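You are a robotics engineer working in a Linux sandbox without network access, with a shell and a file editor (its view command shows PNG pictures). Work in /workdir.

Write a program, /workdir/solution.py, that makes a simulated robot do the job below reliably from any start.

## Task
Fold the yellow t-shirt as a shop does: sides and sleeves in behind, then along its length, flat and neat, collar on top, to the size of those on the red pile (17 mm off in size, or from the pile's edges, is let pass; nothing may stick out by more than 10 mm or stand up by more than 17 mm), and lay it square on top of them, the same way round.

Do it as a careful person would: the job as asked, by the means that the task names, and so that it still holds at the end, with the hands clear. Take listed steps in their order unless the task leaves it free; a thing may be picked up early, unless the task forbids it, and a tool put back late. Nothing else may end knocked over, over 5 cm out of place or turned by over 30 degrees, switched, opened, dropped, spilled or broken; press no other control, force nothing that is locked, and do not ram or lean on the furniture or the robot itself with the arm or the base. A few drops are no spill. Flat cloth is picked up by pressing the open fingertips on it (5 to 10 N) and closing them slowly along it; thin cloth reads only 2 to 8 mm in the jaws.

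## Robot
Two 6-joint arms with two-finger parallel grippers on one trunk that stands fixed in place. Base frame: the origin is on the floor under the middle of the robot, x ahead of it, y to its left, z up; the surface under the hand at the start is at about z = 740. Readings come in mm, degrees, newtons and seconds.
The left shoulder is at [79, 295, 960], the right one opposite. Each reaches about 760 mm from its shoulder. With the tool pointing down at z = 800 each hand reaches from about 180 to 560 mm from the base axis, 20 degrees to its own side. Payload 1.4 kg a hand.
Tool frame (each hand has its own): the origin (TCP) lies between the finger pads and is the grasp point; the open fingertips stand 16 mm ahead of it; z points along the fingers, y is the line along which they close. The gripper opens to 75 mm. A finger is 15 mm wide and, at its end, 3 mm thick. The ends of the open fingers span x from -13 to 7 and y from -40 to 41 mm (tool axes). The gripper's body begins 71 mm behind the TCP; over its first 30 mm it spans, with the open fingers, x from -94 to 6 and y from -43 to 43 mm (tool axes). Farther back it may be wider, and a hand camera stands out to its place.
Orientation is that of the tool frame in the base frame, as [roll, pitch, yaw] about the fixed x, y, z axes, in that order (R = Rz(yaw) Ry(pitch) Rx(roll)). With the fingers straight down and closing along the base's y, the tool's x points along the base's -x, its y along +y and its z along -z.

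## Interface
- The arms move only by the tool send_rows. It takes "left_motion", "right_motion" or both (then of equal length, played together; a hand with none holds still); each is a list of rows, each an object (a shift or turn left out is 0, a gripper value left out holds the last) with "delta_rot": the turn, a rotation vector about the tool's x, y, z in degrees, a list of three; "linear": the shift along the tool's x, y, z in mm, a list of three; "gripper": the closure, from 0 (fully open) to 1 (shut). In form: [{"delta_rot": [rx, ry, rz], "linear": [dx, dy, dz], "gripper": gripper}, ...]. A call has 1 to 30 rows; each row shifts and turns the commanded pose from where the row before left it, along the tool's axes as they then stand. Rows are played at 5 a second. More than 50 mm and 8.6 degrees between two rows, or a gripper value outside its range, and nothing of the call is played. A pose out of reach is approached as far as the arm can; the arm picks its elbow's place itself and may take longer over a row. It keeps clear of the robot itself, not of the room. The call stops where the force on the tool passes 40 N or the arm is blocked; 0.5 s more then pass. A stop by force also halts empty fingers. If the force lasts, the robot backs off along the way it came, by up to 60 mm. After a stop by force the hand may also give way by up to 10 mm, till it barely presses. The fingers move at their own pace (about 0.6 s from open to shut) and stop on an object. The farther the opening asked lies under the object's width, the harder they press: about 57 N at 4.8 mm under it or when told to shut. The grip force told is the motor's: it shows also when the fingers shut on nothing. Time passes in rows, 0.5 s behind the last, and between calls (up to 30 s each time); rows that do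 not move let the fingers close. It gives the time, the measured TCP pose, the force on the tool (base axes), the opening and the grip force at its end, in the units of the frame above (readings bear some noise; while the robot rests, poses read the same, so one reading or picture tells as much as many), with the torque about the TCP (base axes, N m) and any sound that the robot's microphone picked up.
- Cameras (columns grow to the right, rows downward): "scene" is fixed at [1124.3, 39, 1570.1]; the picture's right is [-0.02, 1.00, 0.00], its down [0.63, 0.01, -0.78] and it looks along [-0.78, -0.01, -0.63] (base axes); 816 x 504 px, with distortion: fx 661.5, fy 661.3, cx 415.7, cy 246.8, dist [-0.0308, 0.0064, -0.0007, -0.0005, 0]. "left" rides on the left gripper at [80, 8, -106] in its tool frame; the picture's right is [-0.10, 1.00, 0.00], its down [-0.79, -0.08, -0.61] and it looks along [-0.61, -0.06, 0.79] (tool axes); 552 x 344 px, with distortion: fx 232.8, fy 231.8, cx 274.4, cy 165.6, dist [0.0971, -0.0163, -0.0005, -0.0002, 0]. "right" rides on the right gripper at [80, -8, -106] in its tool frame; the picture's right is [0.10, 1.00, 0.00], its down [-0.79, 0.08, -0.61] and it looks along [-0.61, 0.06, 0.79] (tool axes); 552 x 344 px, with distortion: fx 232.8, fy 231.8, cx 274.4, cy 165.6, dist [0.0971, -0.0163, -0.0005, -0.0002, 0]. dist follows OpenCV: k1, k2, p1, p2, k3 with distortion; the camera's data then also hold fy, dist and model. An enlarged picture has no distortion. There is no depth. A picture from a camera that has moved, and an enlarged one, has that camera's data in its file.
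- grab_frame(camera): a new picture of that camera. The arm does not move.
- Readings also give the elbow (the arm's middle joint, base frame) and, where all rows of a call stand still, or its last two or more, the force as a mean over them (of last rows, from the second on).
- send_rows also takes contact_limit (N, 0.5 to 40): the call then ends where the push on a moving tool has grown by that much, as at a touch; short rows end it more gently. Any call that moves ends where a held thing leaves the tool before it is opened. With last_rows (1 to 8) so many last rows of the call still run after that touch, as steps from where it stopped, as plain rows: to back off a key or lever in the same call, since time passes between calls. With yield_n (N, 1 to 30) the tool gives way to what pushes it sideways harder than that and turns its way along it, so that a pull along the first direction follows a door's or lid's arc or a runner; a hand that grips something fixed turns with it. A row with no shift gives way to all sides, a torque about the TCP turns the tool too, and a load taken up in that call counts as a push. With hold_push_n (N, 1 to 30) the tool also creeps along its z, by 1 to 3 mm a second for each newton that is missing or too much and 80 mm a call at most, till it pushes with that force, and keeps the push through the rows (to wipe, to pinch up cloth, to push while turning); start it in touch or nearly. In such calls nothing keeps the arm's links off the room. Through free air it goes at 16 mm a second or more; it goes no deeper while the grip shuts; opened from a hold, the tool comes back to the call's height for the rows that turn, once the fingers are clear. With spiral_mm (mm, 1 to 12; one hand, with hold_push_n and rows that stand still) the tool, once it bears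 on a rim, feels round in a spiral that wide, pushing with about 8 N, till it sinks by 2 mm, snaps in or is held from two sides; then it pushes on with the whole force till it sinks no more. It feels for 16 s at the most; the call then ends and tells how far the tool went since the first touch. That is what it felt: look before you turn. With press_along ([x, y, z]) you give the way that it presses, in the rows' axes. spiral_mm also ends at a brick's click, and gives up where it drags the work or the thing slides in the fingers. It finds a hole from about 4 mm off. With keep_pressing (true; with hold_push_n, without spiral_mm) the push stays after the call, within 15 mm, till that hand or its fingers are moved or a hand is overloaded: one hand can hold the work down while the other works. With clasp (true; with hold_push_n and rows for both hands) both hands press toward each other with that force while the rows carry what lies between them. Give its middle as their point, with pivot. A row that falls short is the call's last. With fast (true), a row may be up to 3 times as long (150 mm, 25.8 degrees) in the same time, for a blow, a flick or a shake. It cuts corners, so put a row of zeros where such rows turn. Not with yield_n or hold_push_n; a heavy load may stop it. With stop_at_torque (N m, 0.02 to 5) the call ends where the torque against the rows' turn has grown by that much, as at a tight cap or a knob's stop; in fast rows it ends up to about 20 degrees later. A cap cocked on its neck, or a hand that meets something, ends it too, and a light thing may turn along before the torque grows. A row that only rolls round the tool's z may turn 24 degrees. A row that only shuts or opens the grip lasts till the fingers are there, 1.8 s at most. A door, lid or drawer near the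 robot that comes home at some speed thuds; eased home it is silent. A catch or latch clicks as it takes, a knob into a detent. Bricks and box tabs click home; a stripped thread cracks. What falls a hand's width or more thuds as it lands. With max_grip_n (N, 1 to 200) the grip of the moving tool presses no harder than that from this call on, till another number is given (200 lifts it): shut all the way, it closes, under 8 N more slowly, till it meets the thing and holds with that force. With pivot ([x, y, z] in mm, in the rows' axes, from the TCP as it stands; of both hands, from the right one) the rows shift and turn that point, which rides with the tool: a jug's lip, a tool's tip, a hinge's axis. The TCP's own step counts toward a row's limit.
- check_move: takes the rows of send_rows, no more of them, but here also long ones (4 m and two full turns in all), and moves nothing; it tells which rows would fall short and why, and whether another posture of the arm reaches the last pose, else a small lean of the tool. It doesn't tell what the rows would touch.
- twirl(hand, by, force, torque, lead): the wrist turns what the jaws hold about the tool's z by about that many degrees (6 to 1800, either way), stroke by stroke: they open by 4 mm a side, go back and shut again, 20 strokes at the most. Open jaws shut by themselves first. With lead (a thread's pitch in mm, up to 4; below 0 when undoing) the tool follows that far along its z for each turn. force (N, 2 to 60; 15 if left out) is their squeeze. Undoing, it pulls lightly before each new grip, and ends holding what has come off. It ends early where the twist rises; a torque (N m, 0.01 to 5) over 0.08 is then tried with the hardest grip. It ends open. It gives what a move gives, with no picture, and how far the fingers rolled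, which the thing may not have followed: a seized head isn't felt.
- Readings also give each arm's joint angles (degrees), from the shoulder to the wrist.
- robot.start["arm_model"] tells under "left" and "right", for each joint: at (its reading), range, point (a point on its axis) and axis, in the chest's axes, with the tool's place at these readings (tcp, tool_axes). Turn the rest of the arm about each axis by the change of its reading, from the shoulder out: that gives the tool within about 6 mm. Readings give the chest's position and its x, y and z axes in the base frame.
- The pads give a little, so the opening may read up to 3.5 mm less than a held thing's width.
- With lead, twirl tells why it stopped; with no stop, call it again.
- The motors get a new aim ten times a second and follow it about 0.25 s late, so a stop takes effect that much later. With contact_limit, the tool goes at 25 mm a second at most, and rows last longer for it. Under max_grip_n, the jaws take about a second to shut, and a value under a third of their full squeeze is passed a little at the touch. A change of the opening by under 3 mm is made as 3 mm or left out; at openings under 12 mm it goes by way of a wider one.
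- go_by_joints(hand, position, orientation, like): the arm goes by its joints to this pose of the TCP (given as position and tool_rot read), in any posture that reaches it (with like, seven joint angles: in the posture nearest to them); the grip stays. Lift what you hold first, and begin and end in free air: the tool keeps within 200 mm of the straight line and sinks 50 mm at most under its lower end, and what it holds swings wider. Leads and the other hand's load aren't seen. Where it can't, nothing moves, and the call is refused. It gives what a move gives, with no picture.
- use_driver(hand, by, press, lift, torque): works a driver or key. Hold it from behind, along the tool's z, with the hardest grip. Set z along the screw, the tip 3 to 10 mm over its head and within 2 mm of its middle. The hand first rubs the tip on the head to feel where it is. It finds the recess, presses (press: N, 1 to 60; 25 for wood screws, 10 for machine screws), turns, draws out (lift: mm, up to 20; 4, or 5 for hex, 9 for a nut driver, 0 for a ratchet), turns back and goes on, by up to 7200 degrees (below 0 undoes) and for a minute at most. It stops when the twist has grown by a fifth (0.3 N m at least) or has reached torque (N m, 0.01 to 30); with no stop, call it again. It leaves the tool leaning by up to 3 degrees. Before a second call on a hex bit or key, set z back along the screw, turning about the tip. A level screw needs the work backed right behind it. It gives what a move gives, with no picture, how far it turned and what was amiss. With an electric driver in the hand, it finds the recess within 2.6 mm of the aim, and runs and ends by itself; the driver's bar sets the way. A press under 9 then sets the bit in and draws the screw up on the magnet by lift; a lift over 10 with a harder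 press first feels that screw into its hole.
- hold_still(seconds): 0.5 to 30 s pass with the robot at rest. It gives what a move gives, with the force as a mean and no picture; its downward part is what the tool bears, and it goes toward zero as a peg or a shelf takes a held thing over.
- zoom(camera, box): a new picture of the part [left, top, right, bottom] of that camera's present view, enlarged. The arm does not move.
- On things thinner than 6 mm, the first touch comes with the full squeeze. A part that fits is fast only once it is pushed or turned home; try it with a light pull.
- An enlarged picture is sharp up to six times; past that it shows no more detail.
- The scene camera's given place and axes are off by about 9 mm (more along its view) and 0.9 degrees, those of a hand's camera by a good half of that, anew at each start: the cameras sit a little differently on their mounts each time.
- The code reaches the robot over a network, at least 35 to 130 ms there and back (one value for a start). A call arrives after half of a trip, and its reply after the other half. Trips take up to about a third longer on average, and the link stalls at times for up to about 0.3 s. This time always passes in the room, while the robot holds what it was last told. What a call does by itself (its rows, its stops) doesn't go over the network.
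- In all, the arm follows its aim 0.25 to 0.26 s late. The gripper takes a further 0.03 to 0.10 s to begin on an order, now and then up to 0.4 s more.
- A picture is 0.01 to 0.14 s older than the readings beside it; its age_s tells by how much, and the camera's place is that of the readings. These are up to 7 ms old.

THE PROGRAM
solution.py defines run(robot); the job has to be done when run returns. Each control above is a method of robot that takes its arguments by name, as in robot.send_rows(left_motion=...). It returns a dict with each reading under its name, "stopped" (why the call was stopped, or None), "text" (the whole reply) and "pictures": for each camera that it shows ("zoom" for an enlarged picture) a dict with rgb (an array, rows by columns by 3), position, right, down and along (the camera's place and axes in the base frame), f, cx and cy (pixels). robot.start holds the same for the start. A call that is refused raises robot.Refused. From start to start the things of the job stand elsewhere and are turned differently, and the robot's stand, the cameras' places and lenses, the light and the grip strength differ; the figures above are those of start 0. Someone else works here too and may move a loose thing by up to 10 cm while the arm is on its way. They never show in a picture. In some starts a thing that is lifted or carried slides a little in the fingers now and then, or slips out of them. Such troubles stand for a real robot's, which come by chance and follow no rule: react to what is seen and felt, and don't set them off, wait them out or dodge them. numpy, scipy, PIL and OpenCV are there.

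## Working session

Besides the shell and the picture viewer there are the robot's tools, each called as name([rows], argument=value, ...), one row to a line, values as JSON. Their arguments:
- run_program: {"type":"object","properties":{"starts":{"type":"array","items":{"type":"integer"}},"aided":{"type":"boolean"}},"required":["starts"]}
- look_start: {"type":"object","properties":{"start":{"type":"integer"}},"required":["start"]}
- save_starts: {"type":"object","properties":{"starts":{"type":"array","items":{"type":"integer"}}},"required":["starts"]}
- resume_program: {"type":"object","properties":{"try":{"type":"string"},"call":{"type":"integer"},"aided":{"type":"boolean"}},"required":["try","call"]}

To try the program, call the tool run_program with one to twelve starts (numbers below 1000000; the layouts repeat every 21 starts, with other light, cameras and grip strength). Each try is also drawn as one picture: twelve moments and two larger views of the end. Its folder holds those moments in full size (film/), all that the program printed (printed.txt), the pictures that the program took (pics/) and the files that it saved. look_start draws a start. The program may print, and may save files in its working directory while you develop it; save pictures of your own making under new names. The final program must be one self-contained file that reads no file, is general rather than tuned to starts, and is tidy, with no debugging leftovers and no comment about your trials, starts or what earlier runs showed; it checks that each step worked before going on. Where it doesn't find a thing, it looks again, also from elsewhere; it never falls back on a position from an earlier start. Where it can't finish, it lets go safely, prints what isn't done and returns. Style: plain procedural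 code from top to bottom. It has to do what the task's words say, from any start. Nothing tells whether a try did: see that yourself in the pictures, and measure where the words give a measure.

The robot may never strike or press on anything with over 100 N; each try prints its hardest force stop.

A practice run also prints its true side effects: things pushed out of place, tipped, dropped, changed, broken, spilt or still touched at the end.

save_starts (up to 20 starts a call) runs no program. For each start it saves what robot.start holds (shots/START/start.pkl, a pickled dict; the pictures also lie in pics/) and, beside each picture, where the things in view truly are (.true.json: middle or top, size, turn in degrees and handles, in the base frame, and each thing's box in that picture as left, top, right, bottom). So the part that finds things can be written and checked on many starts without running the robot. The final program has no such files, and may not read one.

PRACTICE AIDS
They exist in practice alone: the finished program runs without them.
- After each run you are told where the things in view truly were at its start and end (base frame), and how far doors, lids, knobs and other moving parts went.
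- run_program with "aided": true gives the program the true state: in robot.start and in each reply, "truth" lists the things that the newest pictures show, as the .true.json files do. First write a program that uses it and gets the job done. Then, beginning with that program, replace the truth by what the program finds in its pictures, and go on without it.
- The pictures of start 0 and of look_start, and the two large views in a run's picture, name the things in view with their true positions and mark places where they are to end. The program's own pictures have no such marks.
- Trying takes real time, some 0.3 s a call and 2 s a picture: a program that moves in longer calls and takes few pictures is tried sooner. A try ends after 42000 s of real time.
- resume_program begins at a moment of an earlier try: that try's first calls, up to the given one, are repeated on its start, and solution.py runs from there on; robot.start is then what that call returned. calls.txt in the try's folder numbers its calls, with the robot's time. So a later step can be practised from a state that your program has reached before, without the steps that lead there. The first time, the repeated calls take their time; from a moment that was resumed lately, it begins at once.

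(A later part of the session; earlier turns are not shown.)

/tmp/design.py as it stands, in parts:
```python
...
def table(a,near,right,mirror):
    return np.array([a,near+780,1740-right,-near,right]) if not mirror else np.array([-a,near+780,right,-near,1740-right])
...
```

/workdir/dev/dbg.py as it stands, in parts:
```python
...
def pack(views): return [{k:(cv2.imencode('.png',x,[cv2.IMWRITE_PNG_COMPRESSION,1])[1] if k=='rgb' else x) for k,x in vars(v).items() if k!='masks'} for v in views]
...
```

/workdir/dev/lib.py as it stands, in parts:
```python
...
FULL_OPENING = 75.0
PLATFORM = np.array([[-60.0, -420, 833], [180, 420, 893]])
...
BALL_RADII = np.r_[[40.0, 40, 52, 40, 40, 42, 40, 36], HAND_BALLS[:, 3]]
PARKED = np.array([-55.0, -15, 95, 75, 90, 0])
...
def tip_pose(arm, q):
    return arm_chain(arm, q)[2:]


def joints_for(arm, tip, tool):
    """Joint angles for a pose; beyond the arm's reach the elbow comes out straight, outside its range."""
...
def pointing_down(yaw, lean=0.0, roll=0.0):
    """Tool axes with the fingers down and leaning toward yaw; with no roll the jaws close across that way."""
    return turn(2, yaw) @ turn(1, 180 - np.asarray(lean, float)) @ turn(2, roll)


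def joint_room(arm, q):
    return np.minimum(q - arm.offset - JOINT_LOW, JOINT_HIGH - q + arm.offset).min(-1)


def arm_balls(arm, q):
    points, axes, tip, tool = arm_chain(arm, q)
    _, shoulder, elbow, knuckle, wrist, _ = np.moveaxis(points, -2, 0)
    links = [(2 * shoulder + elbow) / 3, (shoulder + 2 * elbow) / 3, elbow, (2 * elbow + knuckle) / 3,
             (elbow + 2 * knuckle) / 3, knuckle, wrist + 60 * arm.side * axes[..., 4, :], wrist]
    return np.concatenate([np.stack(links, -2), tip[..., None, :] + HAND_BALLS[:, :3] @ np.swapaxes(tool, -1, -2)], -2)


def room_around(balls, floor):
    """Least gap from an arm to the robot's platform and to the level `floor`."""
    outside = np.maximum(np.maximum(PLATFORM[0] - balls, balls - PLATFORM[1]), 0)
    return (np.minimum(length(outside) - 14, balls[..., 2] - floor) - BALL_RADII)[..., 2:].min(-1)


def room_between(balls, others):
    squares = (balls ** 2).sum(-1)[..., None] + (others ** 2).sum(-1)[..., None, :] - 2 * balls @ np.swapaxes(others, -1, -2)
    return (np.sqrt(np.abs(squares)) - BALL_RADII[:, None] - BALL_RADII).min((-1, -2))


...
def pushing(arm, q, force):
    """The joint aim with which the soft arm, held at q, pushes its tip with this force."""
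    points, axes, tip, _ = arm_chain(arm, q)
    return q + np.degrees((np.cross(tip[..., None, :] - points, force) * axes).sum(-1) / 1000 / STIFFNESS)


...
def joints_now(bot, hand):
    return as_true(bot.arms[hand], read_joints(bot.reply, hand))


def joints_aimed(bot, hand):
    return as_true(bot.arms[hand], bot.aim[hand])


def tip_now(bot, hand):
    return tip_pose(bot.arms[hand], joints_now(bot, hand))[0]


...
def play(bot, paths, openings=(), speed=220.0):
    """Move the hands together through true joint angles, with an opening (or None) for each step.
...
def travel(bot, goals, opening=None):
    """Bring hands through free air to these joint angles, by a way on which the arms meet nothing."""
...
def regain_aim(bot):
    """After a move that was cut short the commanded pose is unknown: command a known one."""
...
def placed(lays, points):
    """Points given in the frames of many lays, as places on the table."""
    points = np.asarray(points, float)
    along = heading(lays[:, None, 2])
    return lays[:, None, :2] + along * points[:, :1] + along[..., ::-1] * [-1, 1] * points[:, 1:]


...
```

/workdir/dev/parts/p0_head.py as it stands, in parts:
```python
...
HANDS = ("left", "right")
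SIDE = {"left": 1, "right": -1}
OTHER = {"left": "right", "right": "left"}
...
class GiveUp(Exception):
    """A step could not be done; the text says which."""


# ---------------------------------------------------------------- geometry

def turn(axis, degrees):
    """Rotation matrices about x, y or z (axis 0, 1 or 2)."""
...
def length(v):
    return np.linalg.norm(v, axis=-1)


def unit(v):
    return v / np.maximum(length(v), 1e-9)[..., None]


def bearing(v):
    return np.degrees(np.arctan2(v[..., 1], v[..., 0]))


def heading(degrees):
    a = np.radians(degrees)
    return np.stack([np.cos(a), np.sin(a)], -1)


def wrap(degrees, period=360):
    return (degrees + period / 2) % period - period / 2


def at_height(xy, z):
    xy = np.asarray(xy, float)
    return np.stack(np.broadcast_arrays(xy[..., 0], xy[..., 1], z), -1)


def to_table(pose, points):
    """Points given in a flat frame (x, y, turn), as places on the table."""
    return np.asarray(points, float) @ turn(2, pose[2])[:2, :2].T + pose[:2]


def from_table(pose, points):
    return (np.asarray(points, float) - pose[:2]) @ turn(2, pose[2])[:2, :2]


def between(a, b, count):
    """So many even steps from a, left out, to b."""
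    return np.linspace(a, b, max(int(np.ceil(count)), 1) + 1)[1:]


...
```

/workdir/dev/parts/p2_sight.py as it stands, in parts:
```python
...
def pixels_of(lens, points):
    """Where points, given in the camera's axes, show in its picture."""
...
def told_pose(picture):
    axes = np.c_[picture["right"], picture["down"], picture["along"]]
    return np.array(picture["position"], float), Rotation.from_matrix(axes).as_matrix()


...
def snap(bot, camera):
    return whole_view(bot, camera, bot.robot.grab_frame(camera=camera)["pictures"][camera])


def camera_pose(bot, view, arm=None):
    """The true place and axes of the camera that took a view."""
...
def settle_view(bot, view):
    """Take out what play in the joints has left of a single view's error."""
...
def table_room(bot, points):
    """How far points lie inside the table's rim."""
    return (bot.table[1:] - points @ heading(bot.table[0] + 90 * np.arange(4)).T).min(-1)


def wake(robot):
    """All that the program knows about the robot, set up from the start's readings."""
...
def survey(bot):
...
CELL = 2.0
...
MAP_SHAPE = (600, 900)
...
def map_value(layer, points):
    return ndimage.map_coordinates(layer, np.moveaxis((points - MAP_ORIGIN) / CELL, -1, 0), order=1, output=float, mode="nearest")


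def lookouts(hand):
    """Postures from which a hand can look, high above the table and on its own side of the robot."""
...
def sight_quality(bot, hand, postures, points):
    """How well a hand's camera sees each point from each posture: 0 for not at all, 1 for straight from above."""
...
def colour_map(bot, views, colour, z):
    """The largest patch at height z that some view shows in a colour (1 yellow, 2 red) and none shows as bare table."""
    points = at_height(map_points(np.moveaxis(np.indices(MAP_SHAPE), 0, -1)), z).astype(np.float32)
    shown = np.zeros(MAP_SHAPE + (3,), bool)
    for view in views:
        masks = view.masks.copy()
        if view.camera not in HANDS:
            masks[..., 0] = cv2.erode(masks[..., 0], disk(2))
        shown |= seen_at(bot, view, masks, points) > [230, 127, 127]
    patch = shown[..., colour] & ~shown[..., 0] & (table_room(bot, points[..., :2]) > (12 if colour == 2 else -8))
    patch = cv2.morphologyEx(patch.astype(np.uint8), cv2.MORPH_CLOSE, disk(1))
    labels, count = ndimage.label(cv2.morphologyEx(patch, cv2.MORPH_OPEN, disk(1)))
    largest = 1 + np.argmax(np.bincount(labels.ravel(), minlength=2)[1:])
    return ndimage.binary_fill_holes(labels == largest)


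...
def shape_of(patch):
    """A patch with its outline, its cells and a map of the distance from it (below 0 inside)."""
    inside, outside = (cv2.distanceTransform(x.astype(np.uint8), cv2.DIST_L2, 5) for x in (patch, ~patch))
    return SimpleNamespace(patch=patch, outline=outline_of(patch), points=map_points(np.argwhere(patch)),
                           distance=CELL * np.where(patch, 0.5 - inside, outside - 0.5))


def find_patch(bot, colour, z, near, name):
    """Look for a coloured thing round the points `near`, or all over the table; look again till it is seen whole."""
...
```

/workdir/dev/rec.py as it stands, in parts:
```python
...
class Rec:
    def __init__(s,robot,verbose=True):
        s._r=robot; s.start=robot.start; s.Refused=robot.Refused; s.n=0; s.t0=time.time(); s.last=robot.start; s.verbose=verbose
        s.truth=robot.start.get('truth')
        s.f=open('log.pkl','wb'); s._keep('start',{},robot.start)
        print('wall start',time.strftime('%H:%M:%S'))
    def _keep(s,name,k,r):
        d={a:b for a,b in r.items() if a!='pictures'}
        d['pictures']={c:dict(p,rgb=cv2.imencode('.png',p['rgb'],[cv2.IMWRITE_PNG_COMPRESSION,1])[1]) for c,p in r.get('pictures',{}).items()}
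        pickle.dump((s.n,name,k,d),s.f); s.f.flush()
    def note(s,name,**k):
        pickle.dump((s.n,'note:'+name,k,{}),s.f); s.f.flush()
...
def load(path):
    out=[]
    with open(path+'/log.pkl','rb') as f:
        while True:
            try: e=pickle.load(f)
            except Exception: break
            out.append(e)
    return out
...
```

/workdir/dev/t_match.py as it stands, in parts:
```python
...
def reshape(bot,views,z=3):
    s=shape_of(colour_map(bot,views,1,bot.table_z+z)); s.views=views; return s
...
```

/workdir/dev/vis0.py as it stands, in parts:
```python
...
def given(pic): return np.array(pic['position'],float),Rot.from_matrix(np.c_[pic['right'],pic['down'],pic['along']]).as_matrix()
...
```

View /workdir/view/a.png

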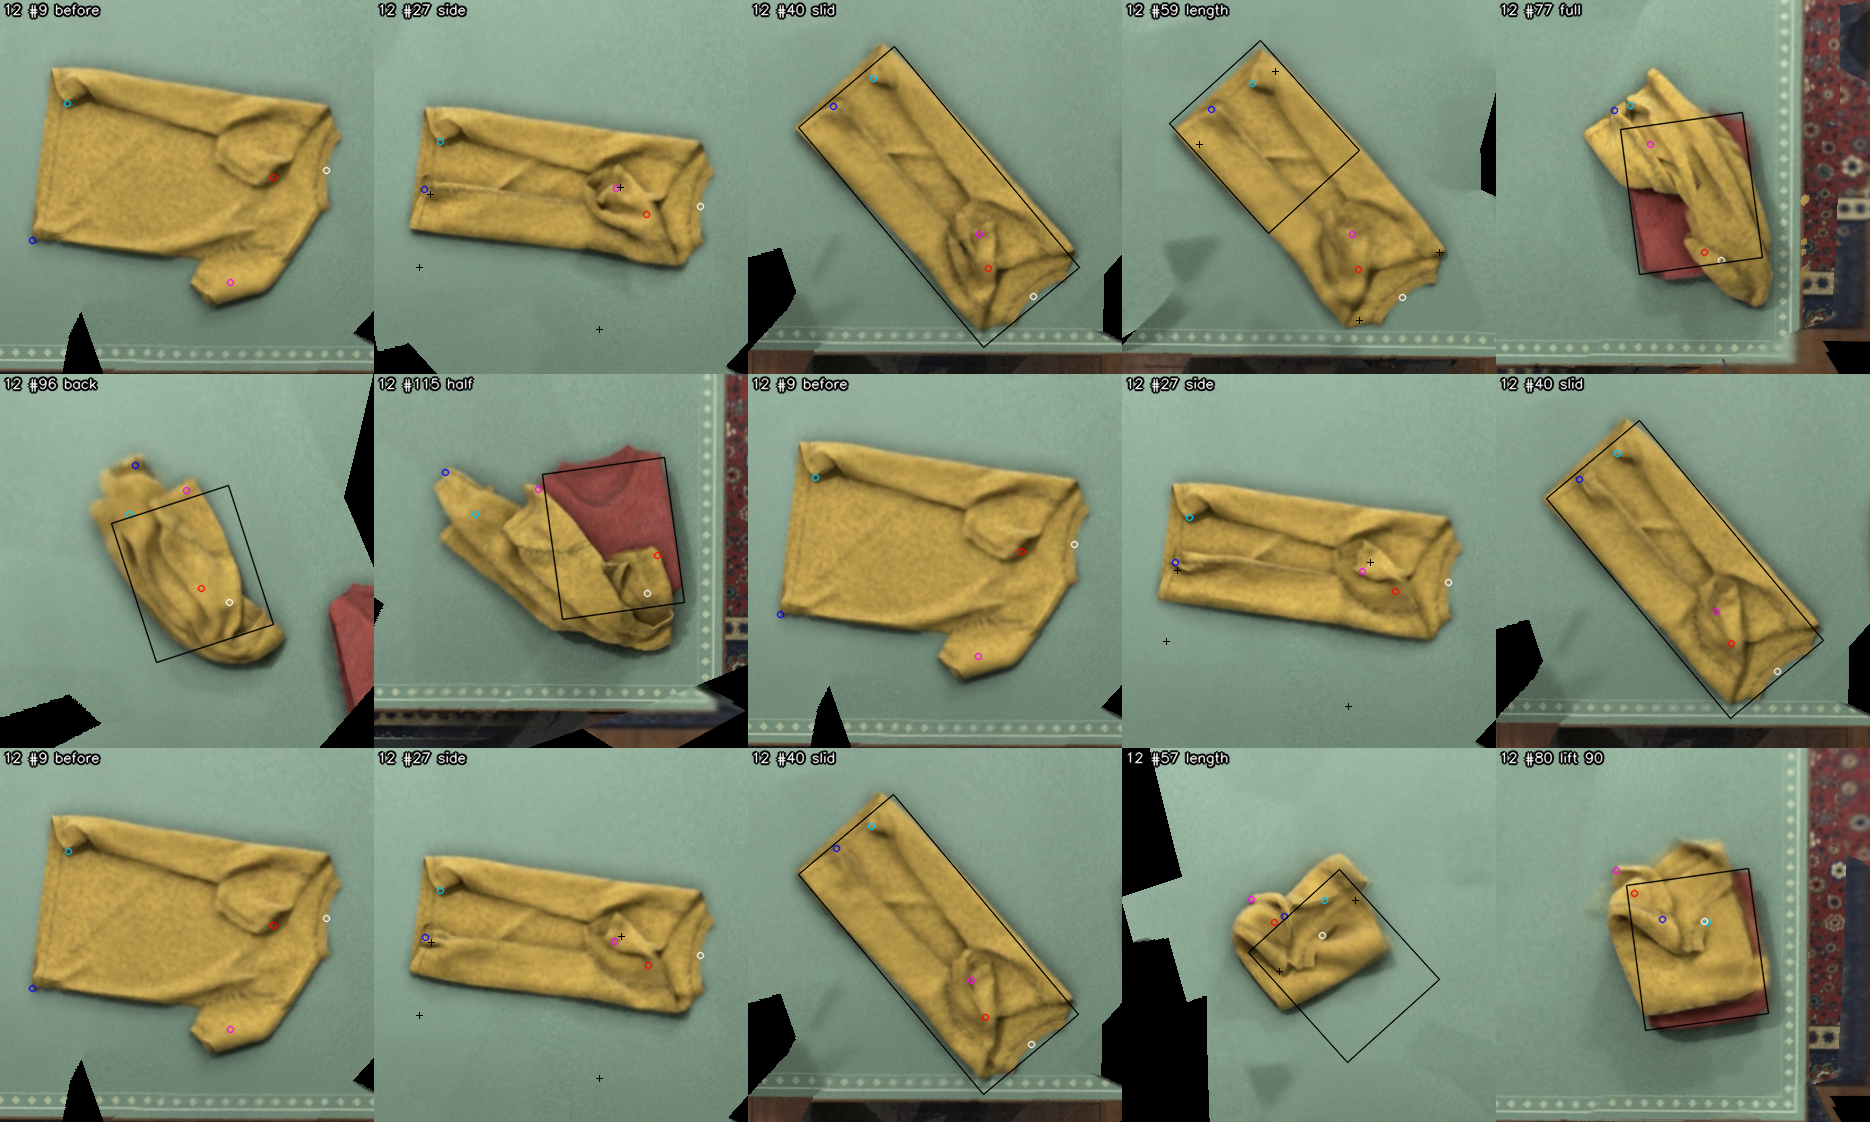

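```bash
cd /workdir; grep '^  #' runs/015_start12/printed.txt | cut -c1-48 | head -45; grep '^  #' runs/010_start12/printed.txt | cut -c1-48 | awk 'NR%4==1' | head -50; grep -h 'MATCH\|FLAT\|LINE\|^MOVE' runs/010_start{1,2,5}/printed.txt | cut -c1-110
```

```text
  #1 go_by_joints t=214.4 real=2/2 L [297.0, 74.
  #2 go_by_joints t=215.2 real=2/4 L [297.2, 74.
  #3 send_rows t=218.8 real=7/11 L [415.2, 135.9
  #7 send_rows t=223.1 real=9/24 L [288.4, 146.6
  #10 send_rows t=225.7 real=5/32 L [411.5, 250.
  #11 send_rows t=228.3 real=35/67 L [413.3, 245
  #14 send_rows t=230.8 real=46/118 L [518.5, 22
  #20 send_rows t=233.2 real=39/174 L [553.8, 22
  #21 send_rows t=236.4 real=7/182 L [416.0, 134
  #25 send_rows t=240.4 real=9/194 L [468.1, 172
  #29 send_rows t=244.0 real=9/208 L [546.5, 163
  #30 send_rows t=246.5 real=39/247 L [536.7, 62
  #33 send_rows t=247.8 real=22/275 L [539.3, 64
  #34 send_rows t=250.2 real=6/280 L [572.6, 239
  #38 send_rows t=254.2 real=10/294 L [387.1, 22
  #41 send_rows t=257.3 real=8/304 L [265.9, -87
  #42 send_rows t=260.1 real=44/348 L [267.8, -8
  #45 send_rows t=263.9 real=88/442 L [519.8, 15
  #50 send_rows t=270.9 real=145/602 L [538.1, 1
  #51 send_rows t=273.8 real=18/621 L [574.7, 23
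  #55 send_rows t=278.0 real=9/634 L [535.3, 136
  #58 send_rows t=281.6 real=9/645 L [199.5, 503
  #59 send_rows t=284.3 real=52/697 L [199.3, 50
  #61 send_rows t=287.3 real=71/771 L [199.3, 50
  #64 send_rows t=289.2 real=35/812 L [199.3, 50
  #67 send_rows t=290.8 real=28/847 L [199.3, 50
  #70 send_rows t=292.3 real=39/892 L [199.3, 50
  #73 send_rows t=294.0 real=29/926 L [199.3, 50
  #74 send_rows t=296.3 real=4/931 L [243.0, 86.
  #78 send_rows t=299.7 real=7/942 L [502.7, 82.
  #1 send_rows t=1.9 real=5/5 L [633.8, 215.7, 9
  #13 send_rows t=9.1 real=8/38 L [307.8, 440.5,
  #25 send_rows t=16.8 real=6/68 L [588.1, 510.5
  #38 send_rows t=30.4 real=13/130 L [501.9, 414
  #48 send_rows t=45.0 real=118/443 L [197.7, 50
  #58 send_rows t=57.6 real=8/698 L [359.1, 86.4
  #66 send_rows t=69.5 real=119/952 L [197.0, 50
  #77 send_rows t=81.9 real=9/1081 L [357.8, 269
  #87 send_rows t=92.3 real=82/1446 L [611.5, 24
  #96 send_rows t=106.1 real=99/1584 L [651.6, 2
  #104 send_rows t=116.7 real=6/1863 L [339.4, 1
  #115 send_rows t=130.5 real=85/2065 L [317.7, 
  #126 send_rows t=141.5 real=10/2212 L [448.4, 
  #135 send_rows t=152.5 real=76/2372 L [611.3, 
  #145 send_rows t=163.0 real=4/2564 L [534.8, 1
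  #154 send_rows t=174.9 real=71/2817 L [622.1, 
  #166 send_rows t=187.9 real=10/2902 L [624.3, 
  #177 send_rows t=202.4 real=92/3171 L [673.6, 
  #188 send_rows t=213.4 real=8/3311 L [298.1, 7
  #199 send_rows t=224.3 real=51/3451 L [201.1, 
  #209 send_rows t=234.6 real=12/3575 L [468.4, 
  #217 send_rows t=245.7 real=50/3772 L [512.9, 
  #228 send_rows t=257.8 real=6/3857 L [202.2, 4
  #235 send_rows t=267.5 real=36/4024 L [201.8, 
  #245 send_rows t=277.4 real=7/4122 L [503.2, 8
MOVE draw strain 0.5 cost 0.024767374222281865 [460. 540.  90.] {'left': (array([464.1,  26.2, 741.5]), array(
LINE 461.75990196741674
MOVE ends strain 1.4 cost 0.6016912823494096 [640.  40.   0.] {'left': (array([452.7, 521.6, 741.5]), array([6
MATCH top 0.51 cov 1.00 hem 0.55
MOVE side strain 2.0 cost 2.1240180546466765 [280.   60.  187.5] {'left': (array([385. , -46.9, 741.5]), array
FLAT [490.4 276.4  76.9] 0.3831732577846202 planned [479.  294.4  82.1] folds False
MATCH top 0.62 cov 1.00 hem 0.47
MOVE draw strain 1.0 cost 0.10903416971171213 [560.  400.   67.5] {'left': (array([306.4, -83.3, 740.3]), arra
LINE 443.0317285429267
MOVE ends strain 2.0 cost 0.8071746350709759 [640.  20.   0.] {'left': (array([593.2, 425.9, 743.6]), array([6
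MATCH top 0.31 cov 0.90 hem 0.60
MOVE draw strain 0.8 cost 0.2186069617910557 [ 340. -120.  240.] {'left': (array([652.8, 237. , 744.3]), array
LINE 454.7018631164379
MOVE ends strain 1.3 cost 0.6752220964704131 [640.   60.    7.5] {'right': (array([ 323.6, -115.7,  741.5]), a
MATCH top 0.51 cov 0.99 hem 0.54
MOVE side strain 2.6 cost 2.612337810492017 [280.   60.  187.5] {'left': (array([388. , -77.8, 742.7]), array(
FLAT [475.9 294.   82.1] 0.7325268456093512 planned [479.  294.4  82.1] folds False
MOVE sleeve strain 0.9 cost None  {'left': (array([254.4, 179.9, 742.1]), array([466.8, 150.5, 756.3]))}
MOVE sleeve strain 3.0 cost None  {'left': (array([665.1, 123.1, 745.1]), array([438.5, 154.5, 756.3]))}
MOVE length strain 0.4 cost None  {'right': (array([ 417.8, -100.4,  741.5]), array([460.7, 226.9, 760.3]))}
MOVE carry strain 0.7 cost 0.7501573737777888  {'right': (array([447.1,  77.2, 742.7]), array([ 405.1, -343.6,
MOVE draw strain 0.5 cost 0.1656131293695115 [460.  580.   82.5] {'left': (array([325.5, 231.4, 740. ]), array
LINE 479.41359464121825
MOVE ends strain 1.5 cost 0.9080186402402581 [640.  120.    7.5] {'left': (array([453.2, 569.8, 741.1]), array
MATCH top 0.48 cov 0.99 hem 0.48
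MOVE side strain 2.2 cost 2.431619535499005 [280.  100.  187.5] {'left': (array([419.8, -20.2, 741.1]), array(
FLAT [489.2 309.6  77. ] 0.35116631257712866 planned [479.  334.4  82.1] folds True
MATCH top 0.38 cov 0.90 hem 0.50
MOVE draw strain 0.5 cost 0.1057631244884604 [520. 460.  75.] {'left': (array([357.9, -58.8, 741.1]), array([5
LINE 445.6569643399404
MOVE ends strain 1.4 cost 1.170157099108141 [640.  100.    7.5] {'left': (array([527.3, 464.7, 741.1]), array(
MATCH top 0.34 cov 0.72 hem 0.55
MOVE draw strain 0.6 cost 0.12969645563001572 [340. -20. 240.] {'left': (array([615.3, 301.9, 743.2]), array([
LINE 468.76386113629627
MOVE ends strain 1.4 cost 1.1575052022983412 [640.  100.    7.5] {'right': (array([330.1, -19. , 739.9]), arra
MATCH top 0.37 cov 0.88 hem 0.57
MOVE draw strain 0.6 cost 0.12538183890498977 [340.  -20.  232.5] {'left': (array([629. , 320.8, 743.2]), arra
LINE 450.4511095164768
MOVE ends strain 1.8 cost 1.3333723818375702 [640.  100.    7.5] {'right': (array([333.3, -19.8, 739.9]), arra
MOVE draw strain 1.2 cost 0.09217415258716438 [480.  360.   82.5] {'left': (array([ 425.6, -150.6,  744. ]), a
LINE 441.9394378618424
MOVE ends strain 1.4 cost 0.6451543484794721 [620.  20.   0.] {'left': (array([480. , 357.2, 741.4]), array([6
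MATCH top 0.40 cov 0.93 hem 0.61
MOVE draw strain 0.6 cost 0.09302311818115627 [ 360. -200.  240.] {'left': (array([622.3, 235.7, 743.6]), arra
LINE 420.9162271111436
MOVE draw strain 0.8 cost 0.1603352985582204 [ 340. -240.  240.] {'left': (array([592.2, 105.5, 743.7]), array
LINE 499.6543855346401
MOVE ends strain 1.9 cost 0.6122237647045606 [640. -20.   0.] {'right': (array([ 352.6, -220.4,  741.6]), arra
MATCH top 0.61 cov 1.00 hem 0.49
MOVE side strain 1.8 cost 1.725675796660588 [ 280. -100.  180.] {'right': (array([366.9,  81.3, 741.6]), array
FLAT [ 522.6 -305.4  286.7] 0.6281657687422234 planned [ 507.9 -306.4  -74.6] folds True
MOVE sleeve strain 3.2 cost None  {'right': (array([ 684.9, -105.1,  745.3]), array([ 447. , -181.8,  756.4]))
MOVE length strain 0.4 cost None  {'right': (array([ 487.2, -270.5,  741.6]), array([395.9, 116.9, 760.4]))}
MOVE carry strain 0.5 cost 0.5037415107552636  {'right': (array([435. , -60.2, 741.6]), array([ 457.1, -518.7,
```

```bash
cd /workdir/dev; cp -r parts parts_old2; 
python3 - <<'E'
import re
p='parts/p0_head.py'; s=open(p).read()
s=s.replace('''    """A step could not be done; the text says which."""
''','''    """A step could not be done; the text says which."""


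class Spoilt(GiveUp):
    """The shirt doesn't lie as it should, and has to be spread out afresh."""
''')
s=s.replace('''def between(a, b, count):''','''def placed(poses, points):
    """Points given in each of many flat frames, as places on the table."""
    points = np.asarray(points, float)
    along = heading(poses[:, None, 2])
    return poses[:, None, :2] + along * points[:, :1] + along[..., ::-1] * [-1, 1] * points[:, 1:]


def moved(poses, x, y=0.0, degrees=0.0):
    """One or many flat frames, shifted along their own axes and then turned."""
    along = heading(poses[..., 2])
    return at_height(poses[..., :2] + x * along + y * along[..., ::-1] * [-1, 1], poses[..., 2] + degrees)


def mirrored(point):
    return np.array([point, point], float) * [[1, 1], [1, -1]]


def corners_of(size):
    return np.asarray(size) / 2 * [[1, 1], [-1, 1], [-1, -1], [1, -1]]


def between(a, b, count):''')
open(p,'w').write(s)
p='parts/p2_sight.py'; s=open(p).read()
s=s.replace('''    patch = shown[..., colour] & ~shown[..., 0] & (table_room''','''    bare = shown[..., 0] | (shown[..., 2] if colour == 1 and z > bot.pile.top else False)
    patch = shown[..., colour] & ~bare & (table_room''')
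s=s.replace('''and none shows as bare table."""''','''and none shows as bare."""''')
open(p,'w').write(s)
E
cat > parts/p2z_shape.py <<'E'
# ---------------------------------------------------------------- the shirt's shape

# One half of the flat shirt's outline in its own frame: x toward the collar, from the collar's top.
SHIRT_LENGTH, HALF_WIDTH = 430.0, 155.0
HALF_SHIRT = np.array([[-16.0, 0], [-12, 30], [0, 53], [-38, 134], [-72, 190], [-109, 243], [-189, 201], [-173, 157],
                       [-SHIRT_LENGTH, HALF_WIDTH], [-SHIRT_LENGTH, 0]])
CUFF, HEM_CORNER = HALF_SHIRT[5:7].mean(0), HALF_SHIRT[8]
SHIRT_CORNERS = np.vstack([HALF_SHIRT, HALF_SHIRT[-2::-1] * [1, -1]])
SHIRT_RIM = np.vstack([between(a, b, length(b - a) / 7) for a, b in zip(SHIRT_CORNERS, SHIRT_CORNERS[1:])])
RIM_X, RIM_Y = SHIRT_RIM.T
TOP_RIM = RIM_X > -200
YOKE_RIM = RIM_X > -50
HEM_RIM = RIM_X < -270
BODY_RIM = (RIM_X < -235) | (RIM_X > -22)
CUFF_RIM = (SHIRT_RIM @ [-0.47, 0.88] > 238) & TOP_RIM


def outward(outline, reach):
    """Bearings of a counter-clockwise outline's outer side."""
    return bearing(np.roll(outline, -reach, 0) - np.roll(outline, reach, 0)) - 90


def rim_gaps(shirt, pose):
    """For each point of the flat shirt's rim: how far outside the cloth it lies, and how well on the outline (0 to 1)."""
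    places = to_table(pose, SHIRT_RIM)
    nearest = cKDTree(shirt.outline).query(places)[1]
    skew = wrap(outward(shirt.outline, 3)[nearest] - outward(SHIRT_RIM, 2) - pose[2])
    gaps = map_value(shirt.distance, places)
    return gaps, np.exp(-(gaps / 9) ** 2 - (skew / 30) ** 2)


def settle_pose(shirt, pose, points):
    return least_squares(lambda p: map_value(shirt.distance, to_table(p, points)), pose, loss="cauchy", f_scale=4,
                         x_scale=[1, 1, 0.3], max_nfev=25).x


def match_rim(shirt, part, angles=np.arange(0, 360, 3.0)):
    """The pose in which a part of the flat shirt's rim lies best on the outline, and the share of it that does."""
    outline, bearings = shirt.outline[::2], outward(shirt.outline, 3)[::2]
    points, middle = SHIRT_RIM[part], SHIRT_RIM[part].mean(0)
    corner = outline.mean(0) - 600
    peaks = []
    for angle in angles:
        seen, model = np.nonzero(np.abs(wrap(bearings[:, None] - outward(SHIRT_RIM, 2)[part] - angle)) < 20)
        middles = outline[seen] - to_table(np.array([0, 0, angle]), points[model] - middle)
        votes = np.bincount(np.clip((middles - corner) / 6, 0, 199).astype(int) @ [200, 1], minlength=40000)
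        votes = cv2.GaussianBlur(votes.reshape(200, 200).astype(np.float32), (0, 0), 1.1)
        place = corner + 6 * (np.array(np.unravel_index(votes.argmax(), votes.shape)) + 0.5)
        peaks.append((votes.max(), moved(np.r_[place, angle], *-middle)))
    heights = np.array([height for height, _ in peaks])
    summits = np.flatnonzero(heights == ndimage.maximum_filter1d(heights, 7, mode="wrap"))
    poses = [settle_pose(shirt, peaks[i][1], points) for i in summits[np.argsort(-heights[summits])[:5]]]
    shares = [rim_gaps(shirt, pose)[1][part].mean() for pose in poses]
    return poses[np.argmax(shares)], max(shares)


def covered(shirt, pose, low, high):
    """The share of a box, given in the frame of a pose, that is cloth."""
    points = np.mgrid[low[0]:high[0]:10, low[1]:high[1]:10].reshape(2, -1).T
    return (map_value(shirt.distance, to_table(pose, points)) < 0).mean()


def cloth_around(shirt, radius):
    """For each point of the outline, the share of a disk round it that is cloth: a quarter at a square corner."""
    counts = cKDTree(shirt.points).query_ball_point(shirt.outline, radius, return_length=True)
    return counts * CELL ** 2 / (np.pi * radius ** 2)


def tip_near(shirt, place, reach):
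    """The sharpest point of the outline near a place on it."""
    distance = length(shirt.outline - place)
    return shirt.outline[np.argmin(np.where(distance < reach, cloth_around(shirt, 40), 1) + 0.001 * distance)]


def grip_at_tip(shirt, tip):
    """Where to pinch a tip of the outline, and the bearing along which the jaws should close."""
    inward = unit(shirt.points[length(shirt.points - tip) < 40].mean(0) - tip)
    return tip + 18 * inward, bearing(inward)


def grips_near(shirt, pose, points, inset):
    """The points nearest to the given ones that lie so far inside the cloth, all in the frame of a pose."""
    inside = from_table(pose, shirt.points[map_value(shirt.distance, shirt.points) < -inset])
    return inside[cKDTree(inside).query(points)[1]]


def measure_folded(shape, angle):
    """A folded shirt with its collar toward about this bearing: the pose of its middle, and its length and width."""
    pose = np.r_[shape.points.mean(0), angle]
    for _ in range(4):
        x, y = from_table(pose, shape.outline).T
        facing = wrap(outward(shape.outline, 4) - pose[2])
        along = (x > x.min() + 25) & (x < x.max() - 45)
        left, right = along & (np.abs(facing - 90) < 40), along & (np.abs(facing + 90) < 40)
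        bottom = (np.abs(facing) > 140) & (x < x.min() + 45)
        if min(left.sum(), right.sum(), bottom.sum()) < 5:
            raise Spoilt("the folded shirt has no clear edges")
        slopes = [np.polyfit(x[side], y[side], 1)[0] for side in (left, right)]
        low, high = np.array([np.median(x[bottom]), np.median(y[right])]), np.array([x.max(), np.median(y[left])])
        pose = moved(pose, *(low + high) / 2, np.degrees(np.arctan(np.mean(slopes))))
    return pose, high - low


def find_pile(bot, near=None):
    seen = find_patch(bot, 2, bot.table_z + 33, near, "red pile")
    centre, size, angle = cv2.minAreaRect(seen.outline.astype(np.float32))
    pose = np.r_[centre, angle + 90 * (size[1] > size[0])]
    ends = to_table(pose, [[x * max(size) / 2, y] for x in (1, -1) for y in np.linspace(-0.4, 0.4, 17) * min(size)])
    shoulders_ahead = np.diff(map_value(seen.distance, ends).reshape(2, -1).mean(1))[0] < 0
    pose, size = measure_folded(seen, pose[2] + (0 if shoulders_ahead else 180))
    bot.pile = SimpleNamespace(pose=pose, size=size, top=bot.table_z + 42)
    dev_pile(bot)  #DEV


def find_shirt(bot, near=None, height=3):
    shirt = find_patch(bot, 1, bot.table_z + height, near, "yellow shirt")
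    dev_look(bot, shirt, height)  #DEV
    return shirt


def collar_picture(bot, pose):
    """The brightness round the collar, seen from above in steps of 1 mm: rows run down from x = 25, columns along y."""
    grid = at_height(to_table(pose, np.moveaxis(np.mgrid[25:-115:-1, -90:91], 0, -1)), bot.table_z + 3)
    corners = grid[[0, 0, -1, -1], [0, -1, 0, -1]]
    postures = {hand: np.vstack([joints_now(bot, hand), bot.lookouts[hand]]) for hand in HANDS}
    quality = {hand: sight_quality(bot, hand, postures[hand], corners).min(1) + 0.15 * (np.arange(len(postures[hand])) == 0)
               for hand in HANDS}
    hand = max(HANDS, key=lambda hand: quality[hand].max())
    if quality[hand].argmax() > 0:
        travel(bot, {hand: postures[hand][quality[hand].argmax()]})
        regain_aim(bot)
    view = snap(bot, hand)
    settle_view(bot, view)
    place, axes = camera_pose(bot, view)
    pixels = pixels_of(view.lens, (corners - place) @ axes)
    box = np.clip(np.r_[pixels.min(0) - 4, pixels.max(0) + 4], [0, 0, 20, 20], [531, 323, 551, 343])
    picture = bot.robot.zoom(camera=hand, box=box.astype(int).tolist())["pictures"]["zoom"]
    pixels = pixels_of({key: picture[key] for key in ("f", "cx", "cy")}, (grid - place) @ axes @ view.told[1].T @ told_pose(picture)[1])
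    light = cv2.GaussianBlur(picture["rgb"][..., :2].mean(-1, dtype=np.float32), (0, 0), 0.8)
    return cv2.remap(light, pixels.astype(np.float32), None, cv2.INTER_LINEAR, borderMode=cv2.BORDER_REPLICATE)


def shows_front(bot, pose):
    """Whether the front of the shirt, with its deep neckline, is on top."""
    picture = collar_picture(bot, pose)
    return dev_face(bot, pose, picture)  #DEV
E
cat > parts/p3_hands.py <<'E'
# ---------------------------------------------------------------- where the hands can work

UNFIT = 100.0                                            # the strain of a posture that can't be taken
EASY = 9.0                                               # the most strain for a move that has to be exact


def off_box(points, low, high):
    """Distance from points to a box, below 0 inside."""
    outside = np.maximum(low - points, points - high)
    return length(np.maximum(outside, 0)) + np.minimum(outside.max(-1), 0)


def off_pile(bot, points):
    return off_box(from_table(bot.pile.pose, points), -bot.pile.size / 2, bot.pile.size / 2)


def off_platform(points):
    return off_box(points, PLATFORM[0, :2], PLATFORM[1, :2])


def lying_room(bot, points):
    """How far points lie inside the part of the table that is free and can be seen."""
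    return np.minimum(np.minimum(table_room(bot, points) + 10, off_pile(bot, points) - 10), off_platform(points) + 20)


def pinching_room(bot, hand, points, jaws=None):
    """How far points lie inside the part of the table where a hand can pinch, with its jaws near a bearing if one is given."""
    way = points - bot.arms[hand].root[:2]
    reach = 662 if jaws is None else 545 + 1.3 * np.minimum(np.abs(wrap(bearing(way) - jaws, 180)) + 25, 90)
    return np.min([reach - length(way), off_platform(points) - 40, table_room(bot, points) - 20, off_pile(bot, points) - 35], 0)


def laying_room(bot, hand, points):
    """How far points lie inside the part of the table where a hand can put cloth down."""
    radius = length(points - bot.arms[hand].root[:2])
    return np.min([720 - radius, off_platform(points) - 40, off_pile(bot, points) - 35], 0)


def lifting_room(bot, hand, tips):
    return np.minimum(765 - length(tips - bot.arms[hand].root), length(tips[..., :2] - bot.arms[hand].root[:2]) - 190)


def pair_room(bot, places):
    """Roughly the room between the arms with their hands at these places, by hand; below 0 where they meet or cross."""
    rooms = []
    for hand in HANDS:
        root = bot.arms[hand].root[:2]
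        way, other = places[hand] - root, places[OTHER[hand]] - root
        along = np.clip((other * way).sum(-1) / length(way) ** 2, 0, 1)[..., None]
        behind = SIDE[hand] * wrap(bearing(other) - bearing(way)) > 0
        rooms.append(np.where(behind, -1, 1) * length(other - along * way))
    return np.where(np.maximum(*rooms) > 0, np.abs(rooms).min(0), -50) - 115


def ease(*rooms):
    """One figure for several margins, each given for a few points: the less, the easier."""
    return sum((np.exp(-np.maximum(room, 0) / 25) + np.maximum(-room, 0) / 4).sum(tuple(range(1, room.ndim))) for room in rooms)


def pinching_cost(bot, hands, poses, grips, jaws):
    """How hard it is for two hands to pinch at once; the grips and the bearing of the jaws are given in the frame of each pose."""
    places = dict(zip(hands, np.moveaxis(placed(poses, grips), 1, 0)))
    return ease(pair_room(bot, places),
                *(pinching_room(bot, hand, places[hand], None if jaws is None else poses[:, 2] + jaws) for hand in hands))


def all_poses(bot):
    """Places on the table near the arms, each with every bearing."""
    poses = np.mgrid[0:860:20, -840:841:20, 0:360:7.5].reshape(3, -1).T
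    return poses[(table_room(bot, poses[:, :2]) > 0) & (np.max([laying_room(bot, hand, poses[:, :2]) for hand in HANDS], 0) > -20)]


def best_few(poses, cost, count):
    """Indices of the cheapest poses that differ clearly from each other."""
    chosen = []
    for i in np.argsort(cost)[:600]:
        if all(length(poses[i, :2] - poses[j, :2]) + 3 * abs(wrap(poses[i, 2] - poses[j, 2])) > 45 for j in chosen):
            chosen.append(i)
    return chosen[:count]


# ---------------------------------------------------------------- postures for a move

PINCH_LEANS = np.array([-35.0, -25, -15, 0, 10, 20, 28, 35, 40, 44])
# Ways to hold a hand that carries cloth: its lean away from the shoulder, its lean sideways and its roll.
STANCES = np.array(list(itertools.product(range(-30, 121, 15), range(-60, 61, 20), range(-120, 121, 15))), float)


def crowding(gap):
    return 3 * np.exp(-np.maximum(gap, 0) / 15) + (gap < 7) * (UNFIT - gap / 3)


def strain(bot, hand, q, others=None):
    """How ill postures suit an arm, by the room left to its joints and around its links."""
    arm = bot.arms[hand]
    balls = arm_balls(arm, q)
    gap = room_around(balls, np.where(off_pile(bot, balls[..., :2]) < BALL_RADII, bot.pile.top, bot.table_z))
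    if others is not None:
        gap = np.minimum(gap, room_between(balls, others) - 16)
    room = joint_room(arm, q)
    return 3 * np.exp(-np.maximum(room, 0) / 7) + (room < 2) * (UNFIT - room) + crowding(gap)


def touching_postures(bot, hand, places, jaws, leans):
    """Postures with both fingertips on a level at these places, the jaws along these bearings."""
    tips = places + 7 * np.abs(np.sin(np.radians(leans)))[..., None] * [0, 0, 1]
    q = joints_for(bot.arms[hand], tips, pointing_down(jaws + 90, leans))
    return q, 0.5 * (leans / 40) ** 2 + 0.3 * (q[..., 5] / 90) ** 2


def stance_tools(arm, tips, stances):
    lean, sideways, roll = np.moveaxis(stances, -1, 0)
    return turn(2, bearing(tips - arm.root)) @ (turn(1, 180 - lean) @ turn(0, sideways) @ turn(2, roll))


def turn_about_vertical(tools, first):
    m = tools @ first.T
    return np.degrees(np.arctan2(m[..., 1, 0] - m[..., 0, 1], m[..., 0, 0] + m[..., 1, 1]))


def plan_hand(bot, hand, tips, jaws, turns, slack, others):
    """Postures that pinch at the first of these places of the tip and go through the rest, and how far they miss what is wanted.

    The jaws should close along the bearing `jaws`, and then turn by `turns`. The two figures in `slack` tell
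    by how many degrees each may be missed. Near the table the fingers should point down.
    """
    arm = bot.arms[hand]
    heights = tips[:, 2] - tips[[0, -1], 2].max()
    slacks = slack[1] * (1 + np.maximum(heights, 0) / 150)
    miss, leans = (x.ravel() for x in np.meshgrid(np.arange(0, 360, 10.0), PINCH_LEANS))
    q, cost = touching_postures(bot, hand, tips[0], jaws + miss, leans)
    rolls = q[:, 5:] + SIDE[hand] * (turns - wrap(bearing(tips - arm.root) - bearing(tips[0] - arm.root)))
    misses = (wrap(miss, 180) / slack[0]) ** 2
    best = np.argmin(cost + misses + strain(bot, hand, q, None if others is None else others[0])
                     + (np.maximum(np.abs(rolls) - 100, 0) / slacks).max(1) ** 2)
    start, first = q[best], tip_pose(arm, q[best])[1]

    tips, others = tips[1:], None if others is None else others[1:]
    tools = stance_tools(arm, tips[:, None], STANCES)
    q = joints_for(arm, tips[:, None], tools)
    costs = (strain(bot, hand, q, None if others is None else others[:, None])
             + tools[..., 2, 2] * (0.4 + 2.5 * np.exp(-np.maximum(heights[1:, None], 0) / 60))
             + (wrap(turn_about_vertical(tools, first) - turns[1:, None]) / slacks[1:, None]) ** 2)
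    kept = np.argsort(costs, 1)[:, :200]
    total, last, links = np.zeros(1), start[None], []
    for postures, cost, keep in zip(q, costs, kept):
        steps = total + (((postures[keep, None] - last) / 30) ** 2).sum(-1)
        links.append(steps.argmin(1))
        total, last = steps.min(1) + cost[keep], postures[keep]
    chosen = [total.argmin()]
    for link in links[:0:-1]:
        chosen.insert(0, link[chosen[0]])
    stances = STANCES[kept[np.arange(len(tips)), chosen]]
    rough, smooth = (joints_for(arm, tips, stance_tools(arm, tips, s))
                     for s in (stances, ndimage.gaussian_filter1d(stances, 0.8, axis=0, mode="nearest")))
    path = np.vstack([start, np.where(strain(bot, hand, smooth, others)[:, None] < UNFIT - 3, smooth, rough)])
    twisted = wrap(turn_about_vertical(tip_pose(arm, path[-1])[1], first) - turns[-1])
    return path, misses[best] + 0.5 * (twisted / slack[1]) ** 2


def plan_move(bot, tracks, jaws, turns, slack, comb=(0, 0, 0)):
    """A move for one or two hands: each pinches at the start of its track, carries along it, opens and combs on.

    `tracks` and `jaws` are given by hand; see plan_hand for the rest.
    """
    tracks = {hand: np.vstack([track, track[-1] + np.outer([0.5, 1], comb)]) for hand, track in tracks.items()}
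    count = len(next(iter(tracks.values())))
    turns = np.r_[turns, [turns[-1]] * 2]
    balls = {hand: None if hand in tracks else arm_balls(bot.arms[hand], np.tile(PARKED, (count, 1))) for hand in HANDS}
    paths, misses = {}, {}
    for hand in list(tracks) * len(tracks):
        paths[hand], misses[hand] = plan_hand(bot, hand, tracks[hand], jaws[hand], turns, slack, balls[OTHER[hand]])
        balls[hand] = arm_balls(bot.arms[hand], paths[hand])
    total = sum(misses[hand] + strain(bot, hand, paths[hand], balls[OTHER[hand]]).max() for hand in paths)
    return SimpleNamespace(paths=paths, strain=total, opening=36.0, speeds=220.0, follows=np.zeros((2, 2)))


def easiest(moves):
    return min(moves, key=lambda move: move.strain)


def shifted(bot, hand, q, shift):
    tip, tool = tip_pose(bot.arms[hand], q)
    return joints_for(bot.arms[hand], tip + shift, tool)


def backed_off(bot, hand, q, height):
    """The posture q with the hand raised, and drawn back along its fingers as far as the arm needs."""
    tool = tip_pose(bot.arms[hand], q)[1]
    share = np.linspace(0, 1, 5)[:, None]
    options = shifted(bot, hand, q, height * ((1 - share) * [0, 0, 1] + share * tool[:, 2] / min(tool[2, 2], -0.6)))
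    return options[np.argmin(strain(bot, hand, options) + share[:, 0])]


# ---------------------------------------------------------------- pinching and carrying

PINCH_FORCE = 7.0


def holding(bot, hand):
    return 0.8 < bot.reply[hand + "_gripper_width"] < 25


def hover(bot, paths, opening):
    """Bring the hands above the starts of their paths; a hand with none goes out of the way."""
    for _ in range(2):
        arrived = travel(bot, {hand: backed_off(bot, hand, paths[hand][0], 130) if hand in paths else PARKED for hand in HANDS}, opening)
        regain_aim(bot)
        if arrived:
            break
    return arrived


def pinch(bot, move):
    """Press the open fingertips on the cloth and close them slowly. Tells whether all hands hold cloth."""
    paths = {hand: [backed_off(bot, hand, path[0], height) for height in (30, 4)]
             + [pushing(bot.arms[hand], path[0], [0, 0, -force]) for force in PINCH_FORCE + 0.15 * np.arange(-3, 4)]
             for hand, path in move.paths.items()}
    return (hover(bot, move.paths, move.opening)
            and play(bot, paths, [None] * 4 + [*between(move.opening, 13, 3), 0], np.r_[260, [130] * 8])
            and all(holding(bot, hand) for hand in paths))


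def let_go(bot, combs):
    """Open the fingers, comb on through the postures given for each hand, and lift the hands off the cloth."""
    regain_aim(bot)
    paths = {}
    for hand, comb in combs.items():
        postures = [shifted(bot, hand, joints_aimed(bot, hand), [0, 0, z]) for z in (0.5, 0)] + list(comb)
        paths[hand] = postures + [backed_off(bot, hand, postures[-1], height) for height in (25, 80, 160)]
    play(bot, paths, [32], np.r_[[140] * (len(postures) + 1), 300, 450])


def carry_out(bot, move):
    """Pinch, carry and let go. Tells whether the cloth stayed in the fingers all the way.

    Where a hand has pinched a little off its mark, its track ends off by the matrix `move.follows` times as much.
    """
    dev_move(bot, move)  #DEV
    if not pinch(bot, move):
        dev_note(bot, "missed", move)  #DEV
        let_go(bot, {hand: [] for hand in move.paths})
        return False
    dev_note(bot, "got", move)  #DEV
    paths = {}
    for hand, path in move.paths.items():
        off = (tip_now(bot, hand) - tip_pose(bot.arms[hand], path[0])[0])[:2]
        paths[hand] = shifted(bot, hand, path[1:], at_height(between(off, move.follows @ off, len(path) - 1), 0))
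    done = (play(bot, {hand: path[:-2] for hand, path in paths.items()}, speed=move.speeds)
            and all(holding(bot, hand) for hand in paths))
    dev_note(bot, "laid" if done else "lost", move)  #DEV
    if not done and any(holding(bot, hand) for hand in paths):
        regain_aim(bot)
        reached = sum(length(tip_pose(bot.arms[hand], path[:-3])[0] - tip_now(bot, hand)) for hand, path in paths.items()).argmin()
        play(bot, {hand: path[reached + 1:-2] for hand, path in paths.items()})
    let_go(bot, {hand: path[-2:] if done else [] for hand, path in paths.items()})
    return done


# ---------------------------------------------------------------- sliding the shirt to where the arms can work

SLIDE_FORCE = 3.0


def sliding_postures(bot, hand, track, angles):
    """A few ways, each with its strain, to keep the open fingertips on cloth that moves along a track and turns by these angles."""
    leans = np.arange(-35, 51, 2.5)
    jaws = np.arange(0, 360, 15.0)[:, None, None] + angles[:, None]
    q, cost = touching_postures(bot, hand, at_height(track[:, None], bot.table_z + 4), jaws, leans)
    cost = cost + strain(bot, hand, q)
    pick = np.round(ndimage.gaussian_filter1d(cost.argmin(2).astype(float), 0.8, axis=1, mode="nearest")).astype(int)
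    q, cost = np.take_along_axis(q, pick[..., None, None], 2)[:, :, 0], np.take_along_axis(cost, pick[..., None], 2)[..., 0]
    cost = cost.max(1) + UNFIT * (np.abs(np.diff(q, axis=1)).max((1, 2)) > 60)
    return [(cost[i], q[i]) for i in np.argsort(cost)[:6]]


def places_to_press(bot, shirt, poses):
    """Choices of hands and of points, in the shirt's frame, by which it can be drawn through these poses."""
    cloth = from_table(poses[0], shirt.points[::150])
    if np.ptp(cloth, axis=0).max() < 300:
        return [((hand,), cloth.mean(0)[None]) for hand in HANDS]
    points = np.mgrid[-450:450:25, -250:251:25].reshape(2, -1).T.astype(float)
    points = points[map_value(shirt.distance, to_table(poses[0], points)) < -48]
    left, right = (x.ravel() for x in np.indices((len(points),) * 2))
    tracks = np.moveaxis(placed(poses, points), 1, 0)
    ways = unit(from_table(poses[0], to_table(poses[1], cloth)) - cloth)
    pushed = np.maximum(((cloth - points[:, None]) * ways).sum(-1), 0) + 0.4 * length(cloth - points[:, None])
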